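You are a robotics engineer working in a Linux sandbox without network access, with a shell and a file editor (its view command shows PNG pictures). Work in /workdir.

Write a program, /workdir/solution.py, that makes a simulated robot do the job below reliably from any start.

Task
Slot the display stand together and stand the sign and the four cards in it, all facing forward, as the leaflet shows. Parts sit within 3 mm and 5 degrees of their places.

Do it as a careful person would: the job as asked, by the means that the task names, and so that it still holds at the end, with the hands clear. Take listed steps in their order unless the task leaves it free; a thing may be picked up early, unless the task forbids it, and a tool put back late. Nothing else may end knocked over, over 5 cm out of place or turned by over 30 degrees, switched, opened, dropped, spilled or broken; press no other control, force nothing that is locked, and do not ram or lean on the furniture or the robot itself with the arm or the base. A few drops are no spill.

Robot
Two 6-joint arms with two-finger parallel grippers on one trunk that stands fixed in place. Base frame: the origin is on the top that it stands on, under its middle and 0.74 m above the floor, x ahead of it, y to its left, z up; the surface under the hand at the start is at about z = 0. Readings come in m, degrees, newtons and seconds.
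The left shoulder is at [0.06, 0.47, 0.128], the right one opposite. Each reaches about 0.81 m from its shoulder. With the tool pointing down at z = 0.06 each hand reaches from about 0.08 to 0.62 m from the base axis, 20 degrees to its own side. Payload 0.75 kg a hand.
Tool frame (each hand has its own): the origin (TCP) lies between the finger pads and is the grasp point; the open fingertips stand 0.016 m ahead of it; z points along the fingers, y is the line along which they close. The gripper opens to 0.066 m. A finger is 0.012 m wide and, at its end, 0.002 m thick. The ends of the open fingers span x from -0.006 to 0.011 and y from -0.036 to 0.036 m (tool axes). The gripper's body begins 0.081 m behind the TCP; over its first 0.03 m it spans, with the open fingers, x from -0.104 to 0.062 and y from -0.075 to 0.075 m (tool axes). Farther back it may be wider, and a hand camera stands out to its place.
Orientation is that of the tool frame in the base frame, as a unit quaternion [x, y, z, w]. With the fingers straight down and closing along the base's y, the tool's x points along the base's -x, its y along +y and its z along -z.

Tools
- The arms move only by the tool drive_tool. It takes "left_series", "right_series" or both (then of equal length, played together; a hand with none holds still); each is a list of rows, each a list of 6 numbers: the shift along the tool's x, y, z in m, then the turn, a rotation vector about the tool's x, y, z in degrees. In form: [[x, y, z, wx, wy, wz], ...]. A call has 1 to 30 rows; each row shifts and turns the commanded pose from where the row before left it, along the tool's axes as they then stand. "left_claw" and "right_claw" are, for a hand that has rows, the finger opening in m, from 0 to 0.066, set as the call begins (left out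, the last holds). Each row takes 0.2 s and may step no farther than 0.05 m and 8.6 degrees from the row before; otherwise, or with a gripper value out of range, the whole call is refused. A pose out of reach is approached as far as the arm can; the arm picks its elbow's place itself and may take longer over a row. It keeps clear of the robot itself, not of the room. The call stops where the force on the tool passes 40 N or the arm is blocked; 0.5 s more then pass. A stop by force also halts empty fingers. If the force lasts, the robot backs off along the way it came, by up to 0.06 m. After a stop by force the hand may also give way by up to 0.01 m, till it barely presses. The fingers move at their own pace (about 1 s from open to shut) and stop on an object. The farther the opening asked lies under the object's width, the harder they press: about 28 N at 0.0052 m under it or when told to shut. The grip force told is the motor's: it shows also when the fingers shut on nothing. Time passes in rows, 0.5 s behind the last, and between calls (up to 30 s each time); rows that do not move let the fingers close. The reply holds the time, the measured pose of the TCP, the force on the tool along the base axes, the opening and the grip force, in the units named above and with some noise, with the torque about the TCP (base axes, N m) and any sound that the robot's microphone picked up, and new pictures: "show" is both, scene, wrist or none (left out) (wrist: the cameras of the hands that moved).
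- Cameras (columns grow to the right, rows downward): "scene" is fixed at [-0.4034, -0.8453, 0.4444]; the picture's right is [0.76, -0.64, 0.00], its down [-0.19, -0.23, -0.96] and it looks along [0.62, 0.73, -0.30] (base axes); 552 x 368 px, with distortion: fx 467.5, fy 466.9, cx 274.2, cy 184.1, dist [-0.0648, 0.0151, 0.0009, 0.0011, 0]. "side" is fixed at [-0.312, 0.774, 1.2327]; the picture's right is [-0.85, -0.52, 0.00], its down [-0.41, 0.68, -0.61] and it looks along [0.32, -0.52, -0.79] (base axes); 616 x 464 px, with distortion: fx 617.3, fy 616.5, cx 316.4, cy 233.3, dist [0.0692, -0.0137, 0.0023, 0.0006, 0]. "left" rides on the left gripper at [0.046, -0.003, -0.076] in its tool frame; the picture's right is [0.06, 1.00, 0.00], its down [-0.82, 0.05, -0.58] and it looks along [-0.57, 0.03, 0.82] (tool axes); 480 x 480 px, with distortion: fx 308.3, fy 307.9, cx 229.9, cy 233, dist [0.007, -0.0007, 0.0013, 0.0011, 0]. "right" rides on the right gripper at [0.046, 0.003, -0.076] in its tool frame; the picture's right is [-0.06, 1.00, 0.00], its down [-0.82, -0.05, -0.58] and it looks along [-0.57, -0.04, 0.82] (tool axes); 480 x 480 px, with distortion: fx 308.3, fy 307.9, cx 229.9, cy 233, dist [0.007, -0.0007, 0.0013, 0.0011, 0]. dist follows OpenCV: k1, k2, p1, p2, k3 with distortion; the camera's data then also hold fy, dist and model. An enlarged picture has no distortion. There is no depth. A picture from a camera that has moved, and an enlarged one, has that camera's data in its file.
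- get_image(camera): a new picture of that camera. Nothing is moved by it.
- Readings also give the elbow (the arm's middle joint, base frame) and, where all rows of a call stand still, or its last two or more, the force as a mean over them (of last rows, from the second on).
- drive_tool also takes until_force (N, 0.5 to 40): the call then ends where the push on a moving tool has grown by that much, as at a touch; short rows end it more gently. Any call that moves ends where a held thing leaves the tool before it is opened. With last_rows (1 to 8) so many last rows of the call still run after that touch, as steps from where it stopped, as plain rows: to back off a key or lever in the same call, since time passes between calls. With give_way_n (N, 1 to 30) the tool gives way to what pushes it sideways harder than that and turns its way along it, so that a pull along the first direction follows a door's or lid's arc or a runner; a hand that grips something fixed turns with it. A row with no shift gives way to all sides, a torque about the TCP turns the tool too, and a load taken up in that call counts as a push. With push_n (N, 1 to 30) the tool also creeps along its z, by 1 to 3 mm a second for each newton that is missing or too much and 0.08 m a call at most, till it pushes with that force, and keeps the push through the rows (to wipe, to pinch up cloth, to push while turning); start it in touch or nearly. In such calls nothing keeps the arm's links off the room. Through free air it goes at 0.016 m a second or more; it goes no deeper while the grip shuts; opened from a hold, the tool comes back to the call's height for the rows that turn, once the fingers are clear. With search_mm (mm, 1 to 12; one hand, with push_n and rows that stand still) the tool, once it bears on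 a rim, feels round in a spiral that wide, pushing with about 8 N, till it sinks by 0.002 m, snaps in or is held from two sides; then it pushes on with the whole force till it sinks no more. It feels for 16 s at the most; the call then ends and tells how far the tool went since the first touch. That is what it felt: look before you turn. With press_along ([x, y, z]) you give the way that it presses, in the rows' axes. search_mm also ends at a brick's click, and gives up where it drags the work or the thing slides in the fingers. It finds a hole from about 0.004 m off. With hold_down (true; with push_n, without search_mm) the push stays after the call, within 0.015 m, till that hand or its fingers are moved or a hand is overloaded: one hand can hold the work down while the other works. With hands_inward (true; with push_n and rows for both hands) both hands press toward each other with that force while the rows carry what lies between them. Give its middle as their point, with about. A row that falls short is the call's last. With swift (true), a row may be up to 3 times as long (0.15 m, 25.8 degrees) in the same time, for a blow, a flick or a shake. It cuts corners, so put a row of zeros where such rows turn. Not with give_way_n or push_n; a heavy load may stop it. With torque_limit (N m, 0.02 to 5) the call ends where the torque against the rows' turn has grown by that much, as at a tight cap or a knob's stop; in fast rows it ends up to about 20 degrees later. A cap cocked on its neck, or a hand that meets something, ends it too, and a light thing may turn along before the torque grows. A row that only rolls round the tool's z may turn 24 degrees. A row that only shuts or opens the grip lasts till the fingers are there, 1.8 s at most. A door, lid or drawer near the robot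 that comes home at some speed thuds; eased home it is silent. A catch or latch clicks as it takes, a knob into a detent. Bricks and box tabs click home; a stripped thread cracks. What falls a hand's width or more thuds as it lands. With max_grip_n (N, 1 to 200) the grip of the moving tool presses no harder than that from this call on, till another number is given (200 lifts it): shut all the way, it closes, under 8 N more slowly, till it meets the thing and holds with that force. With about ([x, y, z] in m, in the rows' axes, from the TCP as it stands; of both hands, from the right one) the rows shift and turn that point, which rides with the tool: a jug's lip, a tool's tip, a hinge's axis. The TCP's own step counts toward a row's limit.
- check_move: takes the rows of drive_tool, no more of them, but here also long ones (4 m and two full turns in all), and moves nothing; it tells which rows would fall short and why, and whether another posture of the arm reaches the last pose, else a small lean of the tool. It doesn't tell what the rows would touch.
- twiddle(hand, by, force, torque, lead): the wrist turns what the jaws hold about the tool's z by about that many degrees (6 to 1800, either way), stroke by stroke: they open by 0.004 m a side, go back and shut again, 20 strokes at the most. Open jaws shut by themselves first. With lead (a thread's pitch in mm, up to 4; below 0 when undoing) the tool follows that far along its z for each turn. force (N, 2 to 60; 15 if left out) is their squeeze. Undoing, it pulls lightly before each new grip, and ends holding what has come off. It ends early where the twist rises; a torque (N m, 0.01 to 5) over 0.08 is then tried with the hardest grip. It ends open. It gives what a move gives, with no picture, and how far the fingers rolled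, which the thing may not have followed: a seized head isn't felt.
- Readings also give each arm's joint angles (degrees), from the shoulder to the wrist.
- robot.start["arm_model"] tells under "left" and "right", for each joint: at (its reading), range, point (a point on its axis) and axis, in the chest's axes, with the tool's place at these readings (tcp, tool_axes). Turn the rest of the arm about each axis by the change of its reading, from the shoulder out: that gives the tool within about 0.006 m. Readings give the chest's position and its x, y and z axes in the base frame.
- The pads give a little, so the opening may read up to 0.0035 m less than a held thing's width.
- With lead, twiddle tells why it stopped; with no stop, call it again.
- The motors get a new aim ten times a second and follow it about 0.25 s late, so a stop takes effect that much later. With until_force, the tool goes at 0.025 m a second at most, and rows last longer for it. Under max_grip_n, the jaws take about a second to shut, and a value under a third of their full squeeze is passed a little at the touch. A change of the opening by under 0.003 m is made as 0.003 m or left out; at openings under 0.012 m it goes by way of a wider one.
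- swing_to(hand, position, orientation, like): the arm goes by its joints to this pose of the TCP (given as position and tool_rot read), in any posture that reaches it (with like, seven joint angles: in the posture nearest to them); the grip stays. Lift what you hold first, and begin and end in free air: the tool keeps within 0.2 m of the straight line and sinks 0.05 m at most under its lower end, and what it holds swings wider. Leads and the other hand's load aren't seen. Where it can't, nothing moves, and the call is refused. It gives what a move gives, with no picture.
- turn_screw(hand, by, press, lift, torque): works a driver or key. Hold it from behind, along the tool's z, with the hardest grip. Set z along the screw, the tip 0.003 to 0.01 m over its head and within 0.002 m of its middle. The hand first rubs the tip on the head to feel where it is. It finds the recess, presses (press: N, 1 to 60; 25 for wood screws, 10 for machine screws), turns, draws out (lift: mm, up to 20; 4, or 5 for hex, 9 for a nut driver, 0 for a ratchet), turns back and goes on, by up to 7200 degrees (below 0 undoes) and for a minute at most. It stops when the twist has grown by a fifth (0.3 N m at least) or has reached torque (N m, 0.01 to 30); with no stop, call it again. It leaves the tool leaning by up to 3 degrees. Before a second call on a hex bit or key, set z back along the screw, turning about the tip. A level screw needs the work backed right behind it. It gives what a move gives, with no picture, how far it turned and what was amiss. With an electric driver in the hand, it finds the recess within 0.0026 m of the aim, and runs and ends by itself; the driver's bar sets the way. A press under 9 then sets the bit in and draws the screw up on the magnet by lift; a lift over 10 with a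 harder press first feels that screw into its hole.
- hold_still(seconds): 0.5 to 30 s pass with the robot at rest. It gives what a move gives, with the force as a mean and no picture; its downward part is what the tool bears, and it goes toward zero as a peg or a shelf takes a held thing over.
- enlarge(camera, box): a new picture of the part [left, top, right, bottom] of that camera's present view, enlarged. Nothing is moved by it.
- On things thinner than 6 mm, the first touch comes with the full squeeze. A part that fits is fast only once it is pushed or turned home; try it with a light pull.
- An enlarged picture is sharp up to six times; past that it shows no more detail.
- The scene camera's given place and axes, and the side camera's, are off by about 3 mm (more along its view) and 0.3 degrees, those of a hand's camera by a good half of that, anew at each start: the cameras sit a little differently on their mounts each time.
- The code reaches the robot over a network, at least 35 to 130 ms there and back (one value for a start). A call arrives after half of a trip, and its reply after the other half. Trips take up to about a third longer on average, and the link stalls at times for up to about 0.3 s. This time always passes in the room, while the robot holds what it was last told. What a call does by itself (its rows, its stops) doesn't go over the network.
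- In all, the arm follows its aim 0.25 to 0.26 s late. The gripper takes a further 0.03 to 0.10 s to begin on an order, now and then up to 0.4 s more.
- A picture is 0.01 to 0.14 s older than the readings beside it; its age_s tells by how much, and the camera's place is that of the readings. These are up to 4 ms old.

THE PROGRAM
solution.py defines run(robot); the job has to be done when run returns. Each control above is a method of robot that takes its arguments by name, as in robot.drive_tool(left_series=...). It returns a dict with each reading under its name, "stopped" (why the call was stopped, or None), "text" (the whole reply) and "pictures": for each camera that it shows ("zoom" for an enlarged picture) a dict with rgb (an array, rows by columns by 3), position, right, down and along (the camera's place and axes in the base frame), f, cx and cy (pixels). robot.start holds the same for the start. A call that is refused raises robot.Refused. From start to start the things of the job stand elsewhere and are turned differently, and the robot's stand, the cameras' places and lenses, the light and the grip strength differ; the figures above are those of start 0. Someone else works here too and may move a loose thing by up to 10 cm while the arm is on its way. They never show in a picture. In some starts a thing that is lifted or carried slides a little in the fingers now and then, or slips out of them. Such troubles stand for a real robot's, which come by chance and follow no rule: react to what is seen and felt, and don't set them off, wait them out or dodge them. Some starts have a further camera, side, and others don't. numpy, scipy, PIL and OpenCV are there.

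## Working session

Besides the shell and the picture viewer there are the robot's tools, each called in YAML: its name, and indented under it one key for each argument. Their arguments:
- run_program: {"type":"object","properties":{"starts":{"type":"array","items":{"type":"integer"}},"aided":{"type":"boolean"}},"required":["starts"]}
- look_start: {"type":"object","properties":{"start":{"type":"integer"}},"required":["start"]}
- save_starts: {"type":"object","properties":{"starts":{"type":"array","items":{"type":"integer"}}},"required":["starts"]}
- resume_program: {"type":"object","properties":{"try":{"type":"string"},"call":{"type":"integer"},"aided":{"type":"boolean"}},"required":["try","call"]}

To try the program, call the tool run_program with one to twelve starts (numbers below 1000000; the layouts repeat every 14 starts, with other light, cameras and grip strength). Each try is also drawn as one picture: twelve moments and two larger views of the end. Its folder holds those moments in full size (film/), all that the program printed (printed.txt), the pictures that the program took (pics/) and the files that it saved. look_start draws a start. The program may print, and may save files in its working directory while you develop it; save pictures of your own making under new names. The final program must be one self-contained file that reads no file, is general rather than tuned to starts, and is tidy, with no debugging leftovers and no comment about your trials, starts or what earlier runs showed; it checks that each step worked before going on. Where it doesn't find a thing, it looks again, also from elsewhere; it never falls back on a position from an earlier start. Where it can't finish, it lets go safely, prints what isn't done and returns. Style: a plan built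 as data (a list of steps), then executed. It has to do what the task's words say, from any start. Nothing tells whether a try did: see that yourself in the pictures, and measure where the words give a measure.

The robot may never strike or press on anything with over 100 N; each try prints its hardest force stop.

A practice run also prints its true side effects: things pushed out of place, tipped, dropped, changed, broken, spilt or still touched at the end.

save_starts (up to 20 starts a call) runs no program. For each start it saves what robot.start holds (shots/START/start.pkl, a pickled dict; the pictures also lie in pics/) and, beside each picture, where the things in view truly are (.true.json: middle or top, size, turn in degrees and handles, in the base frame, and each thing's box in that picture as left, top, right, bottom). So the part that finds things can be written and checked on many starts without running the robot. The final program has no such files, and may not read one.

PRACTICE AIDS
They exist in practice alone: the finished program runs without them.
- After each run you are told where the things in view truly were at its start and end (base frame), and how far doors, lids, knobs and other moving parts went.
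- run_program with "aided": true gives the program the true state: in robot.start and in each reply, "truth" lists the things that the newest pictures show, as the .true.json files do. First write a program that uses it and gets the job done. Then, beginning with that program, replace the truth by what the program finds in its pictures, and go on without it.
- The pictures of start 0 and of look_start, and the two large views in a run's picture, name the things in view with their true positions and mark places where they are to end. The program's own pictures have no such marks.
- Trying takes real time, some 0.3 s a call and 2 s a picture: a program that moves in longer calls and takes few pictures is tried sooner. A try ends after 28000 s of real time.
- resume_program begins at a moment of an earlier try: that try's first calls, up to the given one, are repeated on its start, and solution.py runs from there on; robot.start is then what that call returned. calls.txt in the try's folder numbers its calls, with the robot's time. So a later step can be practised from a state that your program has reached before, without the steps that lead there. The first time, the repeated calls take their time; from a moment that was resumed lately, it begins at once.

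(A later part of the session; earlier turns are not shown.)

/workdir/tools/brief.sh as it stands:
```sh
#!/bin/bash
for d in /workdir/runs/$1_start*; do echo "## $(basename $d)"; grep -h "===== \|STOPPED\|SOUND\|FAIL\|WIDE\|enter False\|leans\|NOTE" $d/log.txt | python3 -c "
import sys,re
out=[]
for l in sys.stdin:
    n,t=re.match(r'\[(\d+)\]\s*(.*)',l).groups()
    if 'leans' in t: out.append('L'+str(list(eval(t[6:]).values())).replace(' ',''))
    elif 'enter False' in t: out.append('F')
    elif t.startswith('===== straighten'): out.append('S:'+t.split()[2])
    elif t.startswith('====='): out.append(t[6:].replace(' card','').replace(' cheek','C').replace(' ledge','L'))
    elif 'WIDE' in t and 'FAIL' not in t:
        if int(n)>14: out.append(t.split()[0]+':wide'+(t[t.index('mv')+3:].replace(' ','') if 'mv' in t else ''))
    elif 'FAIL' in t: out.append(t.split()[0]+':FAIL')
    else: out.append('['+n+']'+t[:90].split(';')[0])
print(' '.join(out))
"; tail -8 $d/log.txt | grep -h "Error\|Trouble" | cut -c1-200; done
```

run_program:
  starts: [43,44,45,46,47,48,49,50,51,52,5,14]

```text
start 43: the program ran to its end; ended at 592 s after 373 calls; force stops 0; side effects: none; picture: runs/026_start43/film.png
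truly, at the start (base frame, m): oak plinth middle [0.156, -0.006, 0.01], turned -93.0 degrees; stepped cheek middle [0.212, 0.275, 0.054], turned -88.0 degrees; stepped cheek middle [0.215, 0.205, 0.054], turned -88.0 degrees; slotted ledge middle [0.001, 0.236, 0.019], turned -87.0 degrees; slotted ledge middle [0.057, 0.234, 0.019], turned -90.0 degrees; slotted ledge middle [0.113, 0.232, 0.019], turned -86.0 degrees; green stall card middle [0.072, -0.296, 0.061], turned -97.0 degrees; pink stall card middle [0.015, -0.183, 0.061], turned -97.0 degrees; purple stall card middle [0.002, -0.288, 0.061], turned -97.0 degrees; yellow stall card middle [0.084, -0.191, 0.061], turned -97.0 degrees; stall sign middle [0.151, -0.252, 0.069], turned -97.0 degrees; lantern post middle [0.305, -0.517, 0.065], turned -90.0 degrees; lantern post middle [0.25, -0.517, 0.065], turned -90.0 degrees; purple lantern panel middle [0.356, -0.545, 0.057], turned -90.0 degrees; lantern post middle [0.305, -0.573, 0.065], turned -90.0 degrees; green lantern panel middle [0.39, -0.545, 0.057], turned -90.0 degrees
truly, at the end (base frame, m): oak plinth middle [0.156, -0.006, 0.01], turned -93.0 degrees; stepped cheek middle [0.159, 0.054, 0.054], turned -93.0 degrees; stepped cheek middle [0.153, -0.066, 0.054], turned -93.0 degrees; slotted ledge middle [0.2, -0.008, 0.098], turned -93.0 degrees; slotted ledge middle [0.156, -0.006, 0.068], turned -93.0 degrees; slotted ledge middle [0.112, -0.004, 0.038], turned -93.0 degrees; green stall card middle [0.114, 0.037, 0.09], turned -93.0 degrees; pink stall card middle [0.11, -0.045, 0.09], turned -93.0 degrees; purple stall card middle [0.158, 0.035, 0.12], turned -92.0 degrees; yellow stall card middle [0.155, -0.046, 0.12], turned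 -93.0 degrees; stall sign middle [0.199, -0.009, 0.158], turned -93.0 degrees; stall card rack middle [0.08, -0.245, 0.01], turned -96.0 degrees; stand parts board middle [0.133, 0.237, 0.01], turned -88.0 degrees; green t-shirt middle [0.304, -0.292, 0.023], its own corners (two of the hem, then the upper outer ends) [[0.215, -0.312, 0.002], [0.285, -0.371, 0.015], [0.359, -0.38, 0.011], [0.269, -0.191, 0.001]], the middle of its top edge [0.411, -0.325, 0.014], 24% lying open; lantern post middle [0.25, -0.517, 0.065], turned -90.0 degrees; crescent type block middle [0.249, 0.429, 0.02], turned -86.0 degrees
top ledge, attempt 1: stopped in row 5 (left hand): the held thing left the tool; the commanded pose is now the measured one
The stand is together, with the sign and the four cards in it.

start 44: the program ran to its end; ended at 615 s after 380 calls; force stops 0; side effects: none; picture: runs/026_start44/film.png
truly, at the start (base frame, m): oak plinth middle [0.14, 0.015, 0.01], turned -96.0 degrees; stepped cheek middle [0.211, 0.293, 0.054], turned -86.0 degrees; stepped cheek middle [0.216, 0.223, 0.054], turned -86.0 degrees; slotted ledge middle [0.002, 0.248, 0.019], turned -85.0 degrees; slotted ledge middle [0.058, 0.247, 0.019], turned -88.0 degrees; slotted ledge middle [0.114, 0.247, 0.019], turned -84.0 degrees; green stall card middle [0.07, -0.305, 0.061], turned -92.0 degrees; pink stall card middle [0.004, -0.197, 0.061], turned -92.0 degrees; purple stall card middle [0.0, -0.303, 0.061], turned -92.0 degrees; yellow stall card middle [0.074, -0.199, 0.061], turned -92.0 degrees; stall sign middle [0.146, -0.255, 0.069], turned -92.0 degrees; display stand leaflet middle [0.56, -0.094, 0.133], turned -91.0 degrees; green t-shirt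 middle [0.304, -0.292, 0.023], its own corners (two of the hem, then the upper outer ends) [[0.215, -0.312, 0.002], [0.285, -0.371, 0.015], [0.359, -0.38, 0.011], [0.269, -0.191, 0.001]], the middle of its top edge [0.411, -0.325, 0.014], 24% lying open; lantern post middle [0.305, -0.517, 0.065], turned -90.0 degrees; lantern post middle [0.25, -0.517, 0.065], turned -90.0 degrees; purple lantern panel middle [0.356, -0.545, 0.057], turned -90.0 degrees
truly, at the end (base frame, m): oak plinth middle [0.14, 0.015, 0.01], turned -96.0 degrees; stepped cheek middle [0.146, 0.075, 0.054], turned -96.0 degrees; stepped cheek middle [0.134, -0.045, 0.054], turned -96.0 degrees; slotted ledge middle [0.184, 0.01, 0.098], turned -96.0 degrees; slotted ledge middle [0.14, 0.015, 0.068], turned -96.0 degrees; slotted ledge middle [0.096, 0.019, 0.038], turned -96.0 degrees; green stall card middle [0.1, 0.06, 0.09], turned -96.0 degrees; pink stall card middle [0.092, -0.022, 0.09], turned -96.0 degrees; purple stall card middle [0.143, 0.056, 0.12], turned -96.0 degrees; yellow stall card middle [0.135, -0.026, 0.12], turned -96.0 degrees; stall sign middle [0.183, 0.011, 0.158], turned -96.0 degrees; stall card rack middle [0.073, -0.253, 0.01], turned -92.0 degrees; stand parts board middle [0.134, 0.253, 0.01], turned -86.0 degrees; green t-shirt middle [0.304, -0.292, 0.023], its own corners (two of the hem, then the upper outer ends) [[0.215, -0.312, 0.002], [0.285, -0.371, 0.015], [0.359, -0.38, 0.011], [0.269, -0.191, 0.001]], the middle of its top edge [0.411, -0.325, 0.014], 24% lying open; crescent type block middle [0.249, 0.429, 0.02], turned -86.0 degrees; lantern post middle [0.25, -0.517, 0.065], turned -90.0 degrees
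top ledge, attempt 1: stopped in row 6 (left hand): the held thing left the tool; the commanded pose is now the measured one
The stand is together, with the sign and the four cards in it.

start 45: the program ran to its end; ended at 611 s after 418 calls; force stops 0; side effects: none; picture: runs/026_start45/film.png
truly, at the start (base frame, m): oak plinth middle [0.179, 0.002, 0.01], turned -87.0 degrees; stepped cheek middle [0.191, 0.281, 0.054], turned -86.0 degrees; stepped cheek middle [0.196, 0.211, 0.054], turned -86.0 degrees; slotted ledge middle [-0.018, 0.236, 0.019], turned -85.0 degrees; slotted ledge middle [0.038, 0.236, 0.019], turned -88.0 degrees; slotted ledge middle [0.094, 0.235, 0.019], turned -85.0 degrees; green stall card middle [0.072, -0.312, 0.061], turned -93.0 degrees; pink stall card middle [0.007, -0.202, 0.061], turned -93.0 degrees; purple stall card middle [0.002, -0.308, 0.061], turned -93.0 degrees; yellow stall card middle [0.077, -0.206, 0.061], turned -93.0 degrees; stall sign middle [0.148, -0.262, 0.069], turned -93.0 degrees; letter i type block middle [0.377, 0.495, 0.02], turned -98.0 degrees; letter b type block middle [0.377, 0.429, 0.02], turned -96.0 degrees; brass wedge middle [0.441, 0.495, 0.018], turned -95.0 degrees; letter m type block middle [0.313, 0.495, 0.02], turned -87.0 degrees; type board middle [0.345, 0.462, 0.004], turned -90.0 degrees
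truly, at the end (base frame, m): oak plinth middle [0.179, 0.003, 0.01], turned -87.0 degrees; stepped cheek middle [0.175, 0.063, 0.054], turned -87.0 degrees; stepped cheek middle [0.182, -0.057, 0.054], turned -87.0 degrees; slotted ledge middle [0.222, 0.005, 0.098], turned -87.0 degrees; slotted ledge middle [0.178, 0.003, 0.068], turned -87.0 degrees; slotted ledge middle [0.134, 0.001, 0.038], turned -87.0 degrees; green stall card middle [0.132, 0.042, 0.09], turned -87.0 degrees; pink stall card middle [0.136, -0.04, 0.09], turned -87.0 degrees; purple stall card middle [0.177, 0.044, 0.12], turned -87.0 degrees; yellow stall card middle [0.181, -0.038, 0.12], turned -87.0 degrees; stall sign middle [0.222, 0.004, 0.158], turned -87.0 degrees; stall card rack middle [0.076, -0.259, 0.01], turned -93.0 degrees; stand parts board middle [0.114, 0.241, 0.01], turned -86.0 degrees; green t-shirt middle [0.304, -0.292, 0.023], its own corners (two of the hem, then the upper outer ends) [[0.215, -0.312, 0.002], [0.285, -0.371, 0.015], [0.359, -0.38, 0.011], [0.269, -0.191, 0.001]], the middle of its top edge [0.411, -0.325, 0.014], 24% lying open; lantern post middle [0.25, -0.517, 0.065], turned -90.0 degrees; crescent type block middle [0.249, 0.429, 0.02], turned -86.0 degrees
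The stand is together, with the sign and the four cards in it.

start 46: the program ran to its end; ended at 631 s after 425 calls; force stops 0; side effects: none; picture: runs/026_start46/film.png
truly, at the start (base frame, m): oak plinth middle [0.164, -0.014, 0.01], turned -82.0 degrees; stepped cheek middle [0.191, 0.269, 0.054], turned -89.0 degrees; stepped cheek middle [0.192, 0.199, 0.054], turned -89.0 degrees; slotted ledge middle [-0.021, 0.235, 0.019], turned -88.0 degrees; slotted ledge middle [0.035, 0.232, 0.019], turned -91.0 degrees; slotted ledge middle [0.091, 0.229, 0.019], turned -88.0 degrees; green stall card middle [0.061, -0.304, 0.061], turned -94.0 degrees; pink stall card middle [-0.001, -0.193, 0.061], turned -94.0 degrees; purple stall card middle [-0.009, -0.299, 0.061], turned -94.0 degrees; yellow stall card middle [0.069, -0.198, 0.061], turned -94.0 degrees; stall sign middle [0.138, -0.257, 0.069], turned -94.0 degrees; lantern post middle [0.25, -0.517, 0.065], turned -90.0 degrees; lantern post middle [0.305, -0.517, 0.065], turned -90.0 degrees; letter i type block middle [0.377, 0.495, 0.02], turned -98.0 degrees; letter b type block middle [0.377, 0.429, 0.02], turned -96.0 degrees; brass wedge middle [0.441, 0.495, 0.018], turned -95.0 degrees
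truly, at the end (base frame, m): oak plinth middle [0.163, -0.014, 0.01], turned -82.0 degrees; stepped cheek middle [0.155, 0.045, 0.054], turned -82.0 degrees; stepped cheek middle [0.171, -0.074, 0.054], turned -82.0 degrees; slotted ledge middle [0.206, -0.008, 0.098], turned -82.0 degrees; slotted ledge middle [0.163, -0.014, 0.068], turned -82.0 degrees; slotted ledge middle [0.119, -0.021, 0.038], turned -82.0 degrees; green stall card middle [0.114, 0.019, 0.09], turned -82.0 degrees; pink stall card middle [0.125, -0.061, 0.09], turned -82.0 degrees; purple stall card middle [0.157, 0.027, 0.12], turned -82.0 degrees; yellow stall card middle [0.166, -0.055, 0.12], turned -82.0 degrees; stall sign middle [0.207, -0.008, 0.158], turned -82.0 degrees; stall card rack middle [0.068, -0.254, 0.01], turned -94.0 degrees; stand parts board middle [0.111, 0.234, 0.01], turned -89.0 degrees; green t-shirt middle [0.304, -0.292, 0.023], its own corners (two of the hem, then the upper outer ends) [[0.215, -0.312, 0.002], [0.285, -0.371, 0.015], [0.359, -0.38, 0.011], [0.269, -0.191, 0.001]], the middle of its top edge [0.411, -0.325, 0.014], 24% lying open; lantern post middle [0.25, -0.517, 0.065], turned -90.0 degrees; lantern post middle [0.305, -0.517, 0.065], turned -90.0 degrees
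The stand is together, with the sign and the four cards in it.

start 47: the program ran to its end; ended at 719 s after 456 calls; force stops 0; side effects: none; picture: runs/026_start47/film.png
truly, at the start (base frame, m): oak plinth middle [0.174, -0.01, 0.01], turned -87.0 degrees; stepped cheek middle [0.212, 0.268, 0.054], turned -97.0 degrees; stepped cheek middle [0.204, 0.198, 0.054], turned -97.0 degrees; slotted ledge middle [-0.002, 0.262, 0.019], turned -96.0 degrees; slotted ledge middle [0.053, 0.251, 0.019], turned -99.0 degrees; slotted ledge middle [0.108, 0.241, 0.019], turned -95.0 degrees; green stall card middle [0.061, -0.31, 0.061], turned -93.0 degrees; pink stall card middle [-0.003, -0.2, 0.061], turned -93.0 degrees; purple stall card middle [-0.009, -0.306, 0.061], turned -93.0 degrees; yellow stall card middle [0.067, -0.204, 0.061], turned -93.0 degrees; stall sign middle [0.138, -0.261, 0.069], turned -93.0 degrees; letter i type block middle [0.377, 0.495, 0.02], turned -98.0 degrees; letter b type block middle [0.377, 0.429, 0.02], turned -96.0 degrees; brass wedge middle [0.441, 0.495, 0.018], turned -95.0 degrees; green t-shirt middle [0.304, -0.292, 0.023], its own corners (two of the hem, then the upper outer ends) [[0.215, -0.312, 0.002], [0.285, -0.371, 0.015], [0.359, -0.38, 0.011], [0.269, -0.191, 0.001]], the middle of its top edge [0.411, -0.325, 0.014], 24% lying open; letter m type block middle [0.313, 0.495, 0.02], turned -87.0 degrees
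truly, at the end (base frame, m): oak plinth middle [0.174, -0.01, 0.01], turned -87.0 degrees; stepped cheek middle [0.171, 0.05, 0.054], turned -87.0 degrees; stepped cheek middle [0.177, -0.07, 0.054], turned -87.0 degrees; slotted ledge middle [0.218, -0.008, 0.098], turned -87.0 degrees; slotted ledge middle [0.174, -0.01, 0.068], turned -87.0 degrees; slotted ledge middle [0.13, -0.012, 0.038], turned -87.0 degrees; green stall card middle [0.128, 0.03, 0.09], turned -87.0 degrees; pink stall card middle [0.132, -0.053, 0.09], turned -87.0 degrees; purple stall card middle [0.173, 0.031, 0.12], turned -87.0 degrees; yellow stall card middle [0.176, -0.051, 0.12], turned -87.0 degrees; stall sign middle [0.216, -0.007, 0.158], turned -87.0 degrees; stall card rack middle [0.068, -0.259, 0.01], turned -92.0 degrees; stand parts board middle [0.128, 0.242, 0.01], turned -97.0 degrees; green t-shirt middle [0.304, -0.292, 0.023], its own corners (two of the hem, then the upper outer ends) [[0.215, -0.312, 0.002], [0.285, -0.371, 0.015], [0.359, -0.38, 0.011], [0.269, -0.191, 0.001]], the middle of its top edge [0.411, -0.325, 0.014], 24% lying open; lantern post middle [0.25, -0.517, 0.065], turned -90.0 degrees; lantern post middle [0.305, -0.517, 0.065], turned -90.0 degrees
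The stand is together, with the sign and the four cards in it.

start 48: the program ran to its end; ended at 510 s after 348 calls; force stops 0; side effects: none; picture: runs/026_start48/film.png
truly, at the start (base frame, m): oak plinth middle [0.181, -0.008, 0.01], turned -95.0 degrees; stepped cheek middle [0.202, 0.288, 0.054], turned -83.0 degrees; stepped cheek middle [0.21, 0.219, 0.054], turned -83.0 degrees; slotted ledge middle [-0.005, 0.231, 0.019], turned -82.0 degrees; slotted ledge middle [0.051, 0.234, 0.019], turned -85.0 degrees; slotted ledge middle [0.107, 0.237, 0.019], turned -81.0 degrees; green stall card middle [0.08, -0.312, 0.061], turned -88.0 degrees; pink stall card middle [0.007, -0.208, 0.061], turned -88.0 degrees; purple stall card middle [0.01, -0.314, 0.061], turned -88.0 degrees; yellow stall card middle [0.077, -0.206, 0.061], turned -88.0 degrees; stall sign middle [0.152, -0.256, 0.069], turned -88.0 degrees; green t-shirt middle [0.304, -0.292, 0.023], its own corners (two of the hem, then the upper outer ends) [[0.215, -0.312, 0.002], [0.285, -0.371, 0.015], [0.359, -0.38, 0.011], [0.269, -0.191, 0.001]], the middle of its top edge [0.411, -0.325, 0.014], 24% lying open; letter i type block middle [0.377, 0.495, 0.02], turned -98.0 degrees; letter b type block middle [0.377, 0.429, 0.02], turned -96.0 degrees; brass wedge middle [0.441, 0.495, 0.018], turned -95.0 degrees; letter m type block middle [0.313, 0.495, 0.02], turned -87.0 degrees
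truly, at the end (base frame, m): oak plinth middle [0.181, -0.008, 0.01], turned -95.0 degrees; stepped cheek middle [0.187, 0.052, 0.054], turned -95.0 degrees; stepped cheek middle [0.176, -0.068, 0.054], turned -95.0 degrees; slotted ledge middle [0.226, -0.012, 0.098], turned -95.0 degrees; slotted ledge middle [0.182, -0.008, 0.068], turned -95.0 degrees; slotted ledge middle [0.138, -0.004, 0.038], turned -95.0 degrees; green stall card middle [0.141, 0.037, 0.09], turned -95.0 degrees; pink stall card middle [0.134, -0.045, 0.09], turned -95.0 degrees; purple stall card middle [0.185, 0.033, 0.12], turned -96.0 degrees; yellow stall card middle [0.178, -0.048, 0.12], turned -95.0 degrees; stall sign middle [0.224, -0.012, 0.158], turned -95.0 degrees; stall card rack middle [0.081, -0.259, 0.01], turned -88.0 degrees; stand parts board middle [0.127, 0.244, 0.01], turned -83.0 degrees; green t-shirt middle [0.304, -0.292, 0.023], its own corners (two of the hem, then the upper outer ends) [[0.215, -0.312, 0.002], [0.285, -0.371, 0.015], [0.359, -0.38, 0.011], [0.269, -0.191, 0.001]], the middle of its top edge [0.411, -0.325, 0.014], 24% lying open; lantern post middle [0.25, -0.517, 0.065], turned -90.0 degrees; crescent type block middle [0.249, 0.429, 0.02], turned -86.0 degrees
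The stand is together, with the sign and the four cards in it.

start 49: the program ran to its end; ended at 555 s after 380 calls; force stops 0; side effects: none; picture: runs/026_start49/film.png
truly, at the start (base frame, m): oak plinth middle [0.165, -0.013, 0.01], turned -89.0 degrees; stepped cheek middle [0.209, 0.27, 0.054], turned -94.0 degrees; stepped cheek middle [0.204, 0.2, 0.054], turned -94.0 degrees; slotted ledge middle [-0.005, 0.253, 0.019], turned -93.0 degrees; slotted ledge middle [0.051, 0.245, 0.019], turned -96.0 degrees; slotted ledge middle [0.106, 0.238, 0.019], turned -92.0 degrees; green stall card middle [0.081, -0.311, 0.061], turned -97.0 degrees; pink stall card middle [0.024, -0.198, 0.061], turned -97.0 degrees; purple stall card middle [0.012, -0.303, 0.061], turned -97.0 degrees; yellow stall card middle [0.094, -0.206, 0.061], turned -97.0 degrees; stall sign middle [0.16, -0.268, 0.069], turned -97.0 degrees; letter i type block middle [0.377, 0.495, 0.02], turned -98.0 degrees; letter b type block middle [0.377, 0.429, 0.02], turned -96.0 degrees; brass wedge middle [0.441, 0.495, 0.018], turned -95.0 degrees; green t-shirt middle [0.304, -0.292, 0.023], its own corners (two of the hem, then the upper outer ends) [[0.215, -0.312, 0.002], [0.285, -0.371, 0.015], [0.359, -0.38, 0.011], [0.269, -0.191, 0.001]], the middle of its top edge [0.411, -0.325, 0.014], 24% lying open; lantern post middle [0.305, -0.517, 0.065], turned -90.0 degrees
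truly, at the end (base frame, m): oak plinth middle [0.165, -0.01, 0.01], turned -89.0 degrees; stepped cheek middle [0.164, 0.05, 0.054], turned -89.0 degrees; stepped cheek middle [0.166, -0.07, 0.054], turned -89.0 degrees; slotted ledge middle [0.209, -0.01, 0.098], turned -89.0 degrees; slotted ledge middle [0.165, -0.01, 0.068], turned -89.0 degrees; slotted ledge middle [0.121, -0.011, 0.038], turned -89.0 degrees; green stall card middle [0.122, 0.031, 0.09], turned -89.0 degrees; pink stall card middle [0.123, -0.052, 0.09], turned -89.0 degrees; purple stall card middle [0.165, 0.031, 0.12], turned -89.0 degrees; yellow stall card middle [0.167, -0.051, 0.12], turned -89.0 degrees; stall sign middle [0.207, -0.01, 0.158], turned -89.0 degrees; stall card rack middle [0.089, -0.261, 0.01], turned -97.0 degrees; stand parts board middle [0.127, 0.24, 0.01], turned -94.0 degrees; green t-shirt middle [0.304, -0.292, 0.023], its own corners (two of the hem, then the upper outer ends) [[0.215, -0.312, 0.002], [0.285, -0.371, 0.015], [0.359, -0.38, 0.011], [0.269, -0.191, 0.001]], the middle of its top edge [0.411, -0.325, 0.014], 24% lying open; lantern post middle [0.25, -0.517, 0.065], turned -90.0 degrees; lantern post middle [0.305, -0.517, 0.065], turned -90.0 degrees
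The stand is together, with the sign and the four cards in it.

start 50: the program ran to its end; ended at 756 s after 477 calls; force stops 0; side effects: none; picture: runs/026_start50/film.png
truly, at the start (base frame, m): oak plinth middle [0.151, -0.011, 0.01], turned -90.0 degrees; stepped cheek middle [0.196, 0.266, 0.054], turned -91.0 degrees; stepped cheek middle [0.195, 0.196, 0.054], turned -91.0 degrees; slotted ledge middle [-0.017, 0.239, 0.019], turned -90.0 degrees; slotted ledge middle [0.039, 0.234, 0.019], turned -93.0 degrees; slotted ledge middle [0.095, 0.229, 0.019], turned -90.0 degrees; green stall card middle [0.064, -0.301, 0.061], turned -93.0 degrees; pink stall card middle [0.0, -0.191, 0.061], turned -93.0 degrees; purple stall card middle [-0.006, -0.297, 0.061], turned -93.0 degrees; yellow stall card middle [0.07, -0.195, 0.061], turned -93.0 degrees; stall sign middle [0.14, -0.252, 0.069], turned -93.0 degrees; letter i type block middle [0.377, 0.495, 0.02], turned -98.0 degrees; letter b type block middle [0.377, 0.429, 0.02], turned -96.0 degrees; brass wedge middle [0.441, 0.495, 0.018], turned -95.0 degrees; letter m type block middle [0.313, 0.495, 0.02], turned -87.0 degrees; type board middle [0.345, 0.462, 0.004], turned -90.0 degrees
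truly, at the end (base frame, m): oak plinth middle [0.151, -0.011, 0.01], turned -90.0 degrees; stepped cheek middle [0.151, 0.049, 0.054], turned -90.0 degrees; stepped cheek middle [0.151, -0.071, 0.054], turned -90.0 degrees; slotted ledge middle [0.195, -0.011, 0.098], turned -90.0 degrees; slotted ledge middle [0.151, -0.011, 0.068], turned -90.0 degrees; slotted ledge middle [0.107, -0.011, 0.038], turned -90.0 degrees; green stall card middle [0.107, 0.03, 0.09], turned -90.0 degrees; pink stall card middle [0.107, -0.052, 0.09], turned -90.0 degrees; purple stall card middle [0.151, 0.031, 0.12], turned -90.0 degrees; yellow stall card middle [0.151, -0.052, 0.12], turned -90.0 degrees; stall sign middle [0.194, -0.012, 0.158], turned -90.0 degrees; stall card rack middle [0.066, -0.249, 0.01], turned -93.0 degrees; stand parts board middle [0.115, 0.233, 0.01], turned -91.0 degrees; green t-shirt middle [0.304, -0.292, 0.023], its own corners (two of the hem, then the upper outer ends) [[0.215, -0.312, 0.002], [0.285, -0.371, 0.015], [0.359, -0.38, 0.011], [0.269, -0.191, 0.001]], the middle of its top edge [0.411, -0.325, 0.014], 24% lying open; lantern post middle [0.25, -0.517, 0.065], turned -90.0 degrees; lantern post middle [0.305, -0.517, 0.065], turned -90.0 degrees
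middle ledge, attempt 1: the middle ledge is not where it was
green card, attempt 1: the green card or the stand is not where it should be
The stand is together, with the sign and the four cards in it.

start 51: the program ran to its end; ended at 554 s after 366 calls; force stops 0; side effects: none; picture: runs/026_start51/film.png
truly, at the start (base frame, m): oak plinth middle [0.185, -0.006, 0.01], turned -90.0 degrees; stepped cheek middle [0.195, 0.28, 0.054], turned -85.0 degrees; stepped cheek middle [0.201, 0.21, 0.054], turned -85.0 degrees; slotted ledge middle [-0.014, 0.231, 0.019], turned -84.0 degrees; slotted ledge middle [0.042, 0.232, 0.019], turned -87.0 degrees; slotted ledge middle [0.098, 0.232, 0.019], turned -84.0 degrees; green stall card middle [0.062, -0.303, 0.061], turned -94.0 degrees; pink stall card middle [0.0, -0.192, 0.061], turned -94.0 degrees; purple stall card middle [-0.008, -0.298, 0.061], turned -94.0 degrees; yellow stall card middle [0.07, -0.198, 0.061], turned -94.0 degrees; stall sign middle [0.139, -0.256, 0.069], turned -94.0 degrees; lantern post middle [0.305, -0.517, 0.065], turned -90.0 degrees; purple lantern panel middle [0.356, -0.545, 0.057], turned -90.0 degrees; green lantern panel middle [0.39, -0.545, 0.057], turned -90.0 degrees; lantern post middle [0.305, -0.573, 0.065], turned -90.0 degrees; lantern post middle [0.25, -0.517, 0.065], turned -90.0 degrees
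truly, at the end (base frame, m): oak plinth middle [0.186, -0.004, 0.01], turned -90.0 degrees; stepped cheek middle [0.186, 0.056, 0.054], turned -90.0 degrees; stepped cheek middle [0.187, -0.064, 0.054], turned -90.0 degrees; slotted ledge middle [0.231, -0.004, 0.098], turned -90.0 degrees; slotted ledge middle [0.187, -0.004, 0.068], turned -90.0 degrees; slotted ledge middle [0.143, -0.004, 0.038], turned -90.0 degrees; green stall card middle [0.142, 0.037, 0.09], turned -90.0 degrees; pink stall card middle [0.143, -0.045, 0.09], turned -90.0 degrees; purple stall card middle [0.186, 0.037, 0.12], turned -90.0 degrees; yellow stall card middle [0.187, -0.045, 0.12], turned -90.0 degrees; stall sign middle [0.23, -0.004, 0.158], turned -90.0 degrees; stall card rack middle [0.068, -0.252, 0.01], turned -94.0 degrees; stand parts board middle [0.118, 0.239, 0.01], turned -85.0 degrees; green t-shirt middle [0.304, -0.292, 0.023], its own corners (two of the hem, then the upper outer ends) [[0.215, -0.312, 0.002], [0.285, -0.371, 0.015], [0.359, -0.38, 0.011], [0.269, -0.191, 0.001]], the middle of its top edge [0.411, -0.325, 0.014], 24% lying open; lantern post middle [0.25, -0.517, 0.065], turned -90.0 degrees; crescent type block middle [0.249, 0.429, 0.02], turned -86.0 degrees
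The stand is together, with the sign and the four cards in it.

start 52: the program ran to its end; ended at 693 s after 423 calls; force stops 0; side effects: none; picture: runs/026_start52/film.png
truly, at the start (base frame, m): oak plinth middle [0.165, -0.002, 0.01], turned -86.0 degrees; stepped cheek middle [0.212, 0.28, 0.054], turned -88.0 degrees; stepped cheek middle [0.215, 0.21, 0.054], turned -88.0 degrees; slotted ledge middle [0.001, 0.242, 0.019], turned -87.0 degrees; slotted ledge middle [0.058, 0.24, 0.019], turned -90.0 degrees; slotted ledge middle [0.114, 0.238, 0.019], turned -87.0 degrees; green stall card middle [0.097, -0.293, 0.061], turned -88.0 degrees; pink stall card middle [0.025, -0.189, 0.061], turned -88.0 degrees; purple stall card middle [0.027, -0.295, 0.061], turned -88.0 degrees; yellow stall card middle [0.095, -0.188, 0.061], turned -88.0 degrees; stall sign middle [0.169, -0.239, 0.069], turned -88.0 degrees; green t-shirt middle [0.304, -0.292, 0.023], its own corners (two of the hem, then the upper outer ends) [[0.215, -0.312, 0.002], [0.285, -0.371, 0.015], [0.359, -0.38, 0.011], [0.269, -0.191, 0.001]], the middle of its top edge [0.411, -0.325, 0.014], 24% lying open; lantern post middle [0.305, -0.517, 0.065], turned -90.0 degrees; display stand leaflet middle [0.546, -0.118, 0.133], turned -92.0 degrees; green lantern panel middle [0.39, -0.545, 0.057], turned -90.0 degrees; purple lantern panel middle [0.424, -0.545, 0.057], turned -90.0 degrees
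truly, at the end (base frame, m): oak plinth middle [0.166, -0.003, 0.01], turned -86.0 degrees; stepped cheek middle [0.162, 0.057, 0.054], turned -86.0 degrees; stepped cheek middle [0.171, -0.062, 0.054], turned -86.0 degrees; slotted ledge middle [0.21, 0.0, 0.098], turned -86.0 degrees; slotted ledge middle [0.167, -0.002, 0.068], turned -86.0 degrees; slotted ledge middle [0.123, -0.005, 0.038], turned -86.0 degrees; green stall card middle [0.12, 0.036, 0.09], turned -86.0 degrees; pink stall card middle [0.127, -0.045, 0.09], turned -86.0 degrees; purple stall card middle [0.163, 0.039, 0.12], turned -86.0 degrees; yellow stall card middle [0.17, -0.043, 0.12], turned -86.0 degrees; stall sign middle [0.209, 0.0, 0.158], turned -86.0 degrees; stall card rack middle [0.097, -0.242, 0.01], turned -88.0 degrees; stand parts board middle [0.134, 0.243, 0.01], turned -88.0 degrees; green t-shirt middle [0.304, -0.292, 0.023], its own corners (two of the hem, then the upper outer ends) [[0.215, -0.312, 0.002], [0.285, -0.371, 0.015], [0.359, -0.38, 0.011], [0.269, -0.191, 0.001]], the middle of its top edge [0.411, -0.325, 0.014], 24% lying open; lantern post middle [0.25, -0.517, 0.065], turned -90.0 degrees; crescent type block middle [0.249, 0.429, 0.02], turned -86.0 degrees
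front ledge, attempt 1: stopped in row 7 (left hand): the held thing left the tool; the commanded pose is now the measured one
The stand is together, with the sign and the four cards in it.

start 5: the program ran to its end; ended at 524 s after 351 calls; force stops 0; side effects: none; picture: runs/026_start5/film.png
truly, at the start (base frame, m): oak plinth middle [0.174, -0.01, 0.01], turned -87.0 degrees; stepped cheek middle [0.212, 0.268, 0.054], turned -97.0 degrees; stepped cheek middle [0.204, 0.198, 0.054], turned -97.0 degrees; slotted ledge middle [-0.002, 0.262, 0.019], turned -96.0 degrees; slotted ledge middle [0.053, 0.251, 0.019], turned -99.0 degrees; slotted ledge middle [0.108, 0.241, 0.019], turned -95.0 degrees; green stall card middle [0.061, -0.31, 0.061], turned -93.0 degrees; pink stall card middle [-0.003, -0.2, 0.061], turned -93.0 degrees; purple stall card middle [-0.009, -0.306, 0.061], turned -93.0 degrees; yellow stall card middle [0.067, -0.204, 0.061], turned -93.0 degrees; stall sign middle [0.138, -0.261, 0.069], turned -93.0 degrees; lantern post middle [0.305, -0.517, 0.065], turned -90.0 degrees; letter i type block middle [0.377, 0.495, 0.02], turned -98.0 degrees; letter b type block middle [0.377, 0.429, 0.02], turned -96.0 degrees; brass wedge middle [0.441, 0.495, 0.018], turned -95.0 degrees; purple lantern panel middle [0.356, -0.545, 0.057], turned -90.0 degrees
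truly, at the end (base frame, m): oak plinth middle [0.174, -0.01, 0.01], turned -87.0 degrees; stepped cheek middle [0.171, 0.049, 0.054], turned -87.0 degrees; stepped cheek middle [0.177, -0.071, 0.054], turned -87.0 degrees; slotted ledge middle [0.218, -0.008, 0.098], turned -87.0 degrees; slotted ledge middle [0.174, -0.011, 0.068], turned -87.0 degrees; slotted ledge middle [0.13, -0.013, 0.038], turned -87.0 degrees; green stall card middle [0.127, 0.028, 0.09], turned -87.0 degrees; pink stall card middle [0.132, -0.053, 0.09], turned -87.0 degrees; purple stall card middle [0.172, 0.03, 0.12], turned -87.0 degrees; yellow stall card middle [0.177, -0.051, 0.12], turned -87.0 degrees; stall sign middle [0.217, -0.009, 0.158], turned -87.0 degrees; stall card rack middle [0.065, -0.257, 0.01], turned -93.0 degrees; stand parts board middle [0.129, 0.242, 0.01], turned -97.0 degrees; green t-shirt middle [0.304, -0.292, 0.023], its own corners (two of the hem, then the upper outer ends) [[0.215, -0.312, 0.002], [0.285, -0.371, 0.015], [0.359, -0.38, 0.011], [0.269, -0.191, 0.001]], the middle of its top edge [0.411, -0.325, 0.014], 24% lying open; lantern post middle [0.25, -0.517, 0.065], turned -90.0 degrees; lantern post middle [0.305, -0.517, 0.065], turned -90.0 degrees
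The stand is together, with the sign and the four cards in it.

start 14: the program ran to its end; ended at 627 s after 390 calls; force stops 0; side effects: none; picture: runs/026_start14/film.png
truly, at the start (base frame, m): oak plinth middle [0.183, -0.013, 0.01], turned -104.0 degrees; stepped cheek middle [0.191, 0.271, 0.054], turned -87.0 degrees; stepped cheek middle [0.195, 0.201, 0.054], turned -87.0 degrees; slotted ledge middle [-0.019, 0.23, 0.019], turned -86.0 degrees; slotted ledge middle [0.037, 0.228, 0.019], turned -89.0 degrees; slotted ledge middle [0.093, 0.227, 0.019], turned -86.0 degrees; green stall card middle [0.077, -0.311, 0.061], turned -96.0 degrees; pink stall card middle [0.019, -0.198, 0.061], turned -96.0 degrees; purple stall card middle [0.008, -0.304, 0.061], turned -96.0 degrees; yellow stall card middle [0.089, -0.206, 0.061], turned -96.0 degrees; stall sign middle [0.156, -0.267, 0.069], turned -96.0 degrees; letter i type block middle [0.377, 0.495, 0.02], turned -98.0 degrees; letter b type block middle [0.377, 0.429, 0.02], turned -96.0 degrees; brass wedge middle [0.441, 0.495, 0.018], turned -95.0 degrees; lantern post middle [0.305, -0.517, 0.065], turned -90.0 degrees; lantern post middle [0.25, -0.517, 0.065], turned -90.0 degrees
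truly, at the end (base frame, m): oak plinth middle [0.184, -0.013, 0.01], turned -104.0 degrees; stepped cheek middle [0.199, 0.045, 0.054], turned -104.0 degrees; stepped cheek middle [0.17, -0.072, 0.054], turned -104.0 degrees; slotted ledge middle [0.227, -0.024, 0.098], turned -104.0 degrees; slotted ledge middle [0.184, -0.014, 0.068], turned -104.0 degrees; slotted ledge middle [0.141, -0.003, 0.038], turned -104.0 degrees; green stall card middle [0.151, 0.037, 0.09], turned -104.0 degrees; pink stall card middle [0.131, -0.043, 0.09], turned -104.0 degrees; purple stall card middle [0.194, 0.025, 0.12], turned -104.0 degrees; yellow stall card middle [0.174, -0.054, 0.12], turned -104.0 degrees; stall sign middle [0.226, -0.024, 0.158], turned -104.0 degrees; stall card rack middle [0.086, -0.26, 0.01], turned -96.0 degrees; stand parts board middle [0.113, 0.232, 0.01], turned -87.0 degrees; green t-shirt middle [0.304, -0.292, 0.023], its own corners (two of the hem, then the upper outer ends) [[0.215, -0.312, 0.002], [0.285, -0.371, 0.015], [0.359, -0.38, 0.011], [0.269, -0.191, 0.001]], the middle of its top edge [0.411, -0.325, 0.014], 24% lying open; lantern post middle [0.25, -0.517, 0.065], turned -90.0 degrees; lantern post middle [0.305, -0.517, 0.065], turned -90.0 degrees
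front ledge, attempt 1: the front ledge is not where it was
The stand is together, with the sign and the four cards in it.
```

```bash
cd /workdir && ls runs/026_start43 | grep -v "^look\|^snap" | head -20 && tools/brief.sh 026
```

```text
calls.txt
film
film.png
log.txt
moves.pkl
pics
printed.txt
solution.py
## 026_start14
rightC leftC look14:wide[1.7,-0.2,-6.4,-0.2,-1.5,0.1] frontL look18:wide[22.2,3.9,1.0,-0.0,-0.1,2.8] [86]NOTE front ledge, attempt 1: the front ledge is not where it was recover middleL topL sign purple look44:wide[-0.1,0.5,0.1,0.4,0.2,-0.1] yellow green pink finish look64:wide[-0.9,-0.8,-1.1,0.3,0.4,0.0] look65:wide[-0.8,0.4,1.2,0.3,0.2,0.7] L[3.0,0.1,0.5,0.4,0.5] S:sign L[-0.7,0.3,0.4,0.3,0.1] [390]NOTE The stand is together, with the sign and the four cards in it.
## 026_start43
rightC leftC frontL middleL topL [143]STOPPED stopped in row 5 (left hand): the held thing left the tool [143]NOTE top ledge, attempt 1: stopped in row 5 (left hand): the held thing left the tool recover sign purple look44:wide[-0.0,-0.4,-3.0,-0.2,-0.0,0.1] yellow look47:wide[-1.4,0.2,0.7,-0.1,0.4,0.3] green pink finish look61:wide[-1.8,-1.3,-0.3,0.2,2.1,-0.1] look62:wide[-0.3,0.4,-0.9,-0.0,-0.2,-0.1] L[6.3,0.2,0.6,-0.1,0.1] S:sign L[-0.7,0.6,0.5,-0.1,-0.0] [373]NOTE The stand is together, with the sign and the four cards in it.
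## 026_start44
rightC leftC frontL middleL topL [132]STOPPED stopped in row 6 (left hand): the held thing left the tool [132]NOTE top ledge, attempt 1: stopped in row 6 (left hand): the held thing left the tool recover look31:wide[0.6,1.8,-4.4,-1.1,1.1,0.0] sign purple yellow green pink look56:wide[-2.8,-0.1,-0.1,0.2,-0.2,0.1] finish look62:wide[-1.3,0.2,0.9,-0.2,3.1,-0.8] L[-5.2,6.0,0.3,-0.0,2.0] S:pink L[-5.2,6.0,0.3,-0.1,-0.1] S:purple look77:wide[0.1,-1.3,-0.3,-0.1,11.4,-0.2] L[6.2,-0.6,0.1,-0.1,-0.2] S:sign L[-0.0,-0.6,0.1,-0.1,-0.1] [380]NOTE The stand is together, with the sign and the four cards in it.
## 026_start45
rightC leftC frontL middleL topL sign purple yellow green pink finish L[-5.0,0.2,-4.8,-0.1,-0.0] S:yellow look67:wide[-0.4,0.4,-1.1,0.2,0.2,-0.2] L[-5.2,0.4,0.6,-0.2,-0.2] S:sign L[-4.9,0.4,0.7,-0.2,-0.3] S:sign L[0.3,0.5,0.7,-0.2,-0.3] [418]NOTE The stand is together, with the sign and the four cards in it.
## 026_start46
rightC look9:wide[1.5,2.2,-0.1,-0.5,0.1,0.0] leftC look14:wide[1.5,0.5,-8.9,-0.3,-1.5,0.0] frontL middleL topL sign look35:wide[-0.4,0.4,0.0,0.0,0.1,0.0] look36:wide[0.3,3.7,0.1,2.1,-0.2,-0.1] F look38:wide[2.2,0.5,0.0,0.4,-0.9,-0.1] F look39:wide[-1.5,0.1,-0.1,0.3,0.9,-0.0] purple yellow green pink finish look63:wide[1.0,-0.5,0.7,-0.1,-0.5,-0.2] L[4.1,-0.1,-1.0,-0.1,-0.3] S:sign L[-1.8,-0.3,-1.1,-0.1,-0.1] S:sign L[0.9,-0.3,-1.4,-0.1,-0.2] [425]NOTE The stand is together, with the sign and the four cards in it.
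## 026_start47
rightC leftC frontL middleL topL sign purple yellow green pink finish L[5.1,-5.1,0.0,-0.2,-0.1] S:purple look67:wide[0.1,-0.0,-1.0,-0.1,-0.1,-0.2] L[5.4,0.3,0.2,-0.2,-0.2] S:sign L[-1.9,0.3,0.1,-0.3,-0.3] S:sign L[3.4,0.3,0.0,-0.3,-0.4] S:sign L[5.4,0.4,0.0,-0.3,-0.4] S:sign L[-1.7,0.3,-0.0,-0.4,-0.4] S:sign L[1.6,0.4,-0.1,-0.4,-0.4] S:sign L[-1.2,0.4,-0.1,-0.5,-0.4] [456]NOTE The stand is together, with the sign and the four cards in it.
## 026_start48
rightC leftC frontL middleL topL sign purple yellow green pink finish look59:wide[0.5,-0.5,-1.2,0.1,0.0,0.7] L[3.3,-0.0,0.4,-0.3,-0.6] S:sign L[-1.3,-0.2,0.4,-0.3,-0.4] [348]NOTE The stand is together, with the sign and the four cards in it.
## 026_start49
rightC leftC frontL middleL topL sign purple yellow look46:wide[-0.1,1.4,0.2,1.3,0.4,0.1] F look47:wide[0.5,0.0,-0.3,-0.1,-0.6,-0.2] green pink finish L[5.0,0.0,0.4,1.3,0.0] S:sign L[-1.0,0.1,0.3,1.6,0.1] [380]NOTE The stand is together, with the sign and the four cards in it.
## 026_start5
rightC leftC frontL middleL topL sign purple look39:wide[0.5,0.2,1.3,-0.5,-0.3,-0.3] yellow green pink finish L[2.1,0.5,0.6,3.8,-0.2] S:green L[2.4,0.5,0.3,-0.5,-0.3] S:sign L[-0.9,0.5,0.4,-0.4,-0.4] [351]NOTE The stand is together, with the sign and the four cards in it.
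## 026_start50
rightC leftC look15:wide[0.5,0.2,-2.6,-0.1,-0.4,-0.0] frontL middleL look23:FAIL [114]NOTE middle ledge, attempt 1: the middle ledge is not where it was recover topL sign look39:wide[0.3,1.7,0.5,1.2,-0.0,0.1] purple yellow green look51:wide[-2.3,-1.0,1.0,0.0,-0.2,0.5] look54:FAIL look55:FAIL [347]NOTE green card, attempt 1: the green card or the stand is not where it should be recover FIND plinth pink look61:wide[-6.3,0.5,1.3,0.3,0.7,0.3] finish look68:wide[0.6,0.7,0.9,0.4,-0.5,0.5] L[-1.6,-2.7,-0.2,-0.3,-0.3] S:purple L[-1.5,0.4,-5.5,-0.4,-0.3] S:yellow L[5.5,0.4,0.4,-0.4,-0.4] S:sign L[-0.6,0.4,0.3,-0.4,-0.6] [477]NOTE The stand is together, with the sign and the four cards in it.
## 026_start51
rightC F leftC look16:wide[1.0,0.3,-7.1,-0.2,-1.0,-0.1] frontL middleL topL sign purple yellow green pink finish look62:wide[1.0,1.2,1.1,-0.1,-0.3,0.5] L[2.5,-0.5,0.3,-0.1,-0.3] S:sign L[-0.6,-0.3,0.2,-0.3,-0.3] [366]NOTE The stand is together, with the sign and the four cards in it.
## 026_start52
rightC leftC frontL [83]STOPPED stopped in row 7 (left hand): the held thing left the tool [83]NOTE front ledge, attempt 1: stopped in row 7 (left hand): the held thing left the tool recover middleL topL sign look37:wide[1.3,0.5,4.1,-0.2,0.4,0.2] purple yellow green pink finish look63:wide[0.7,0.7,0.9,0.4,-0.1,0.1] L[4.9,5.2,-0.1,2.8,0.6] S:green L[5.2,5.2,-0.2,-0.4,0.7] S:purple L[5.6,0.6,-0.1,-0.4,0.8] S:sign L[-1.0,0.4,-0.0,-0.4,1.0] [423]NOTE The stand is together, with the sign and the four cards in it.
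```

View /workdir/runs/026_start49/film.png

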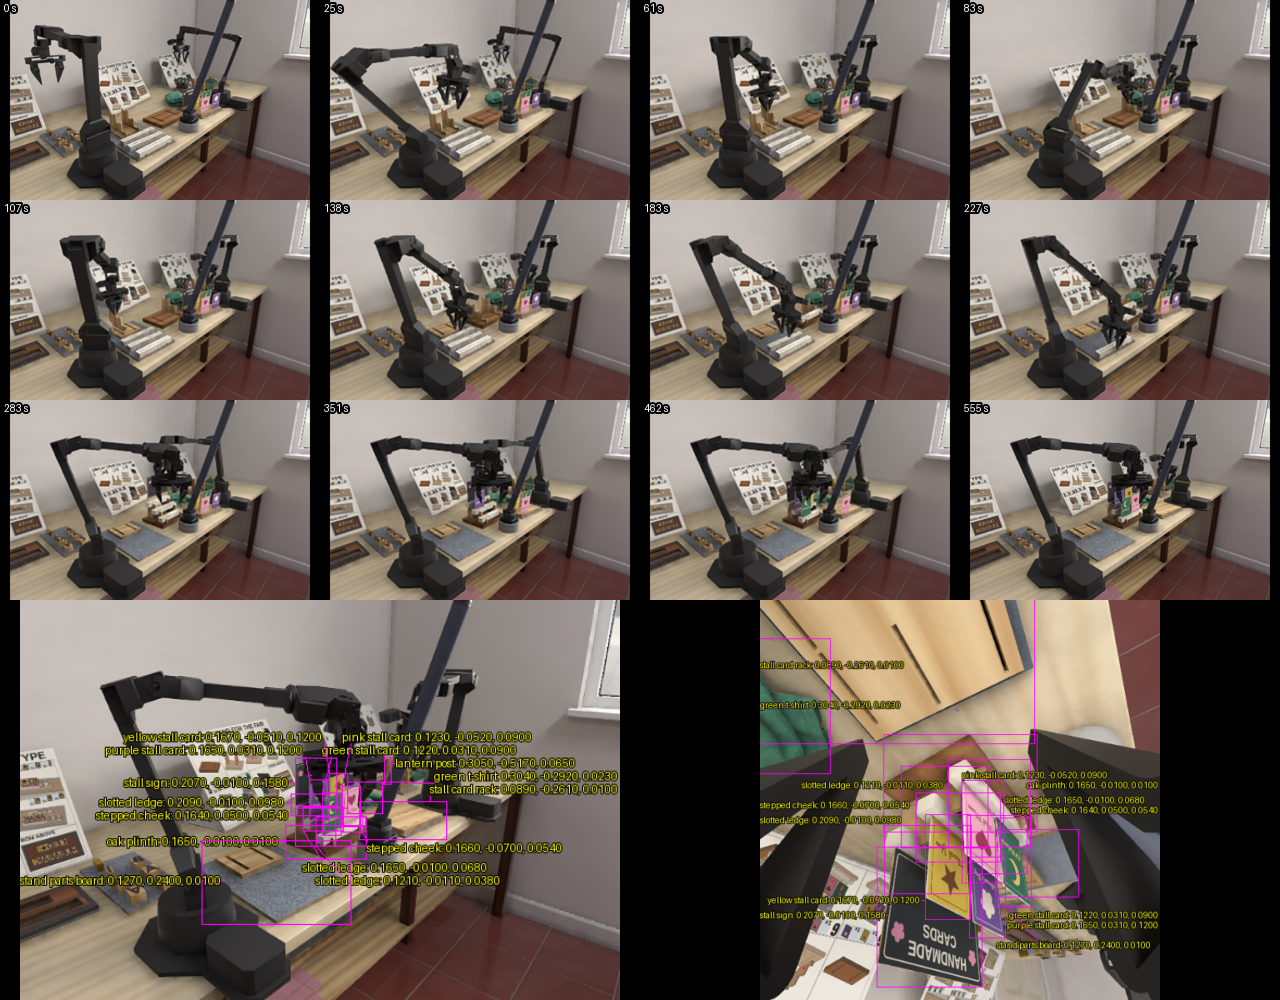

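```bash
cd /workdir && cat runs/026_start49/printed.txt | cut -c1-300; ls runs/026_start49/film runs/026_start49/pics | head -30; ls tools; tail -3 runs/026_start49/calls.txt | cut -c1-200
```

```text
The stand is together, with the sign and the four cards in it.
runs/026_start49/film:
00_0s.png
01_25s.png
02_61s.png
03_83s.png
04_107s.png
05_138s.png
06_183s.png
07_227s.png
08_283s.png
09_351s.png
10_462s.png
11_555s.png

runs/026_start49/pics:
000_left.json
000_left.png
000_right.json
000_right.png
000_scene.json
000_scene.png
000_side.json
000_side.png
003_zoom.json
003_zoom.png
006_zoom.json
006_zoom.png
009_zoom.json
009_zoom.png
012_zoom.json
brief.sh
build.py
calib.py
dev.py
dump.py
ed.py
exlib.py
hooks.py
mont.py
plot.py
rec.sh
replay.py
slides.py
supports.py
viz.py
378 552.3 s drive_tool
379 554.5 s drive_tool
380 554.6 s enlarge
```

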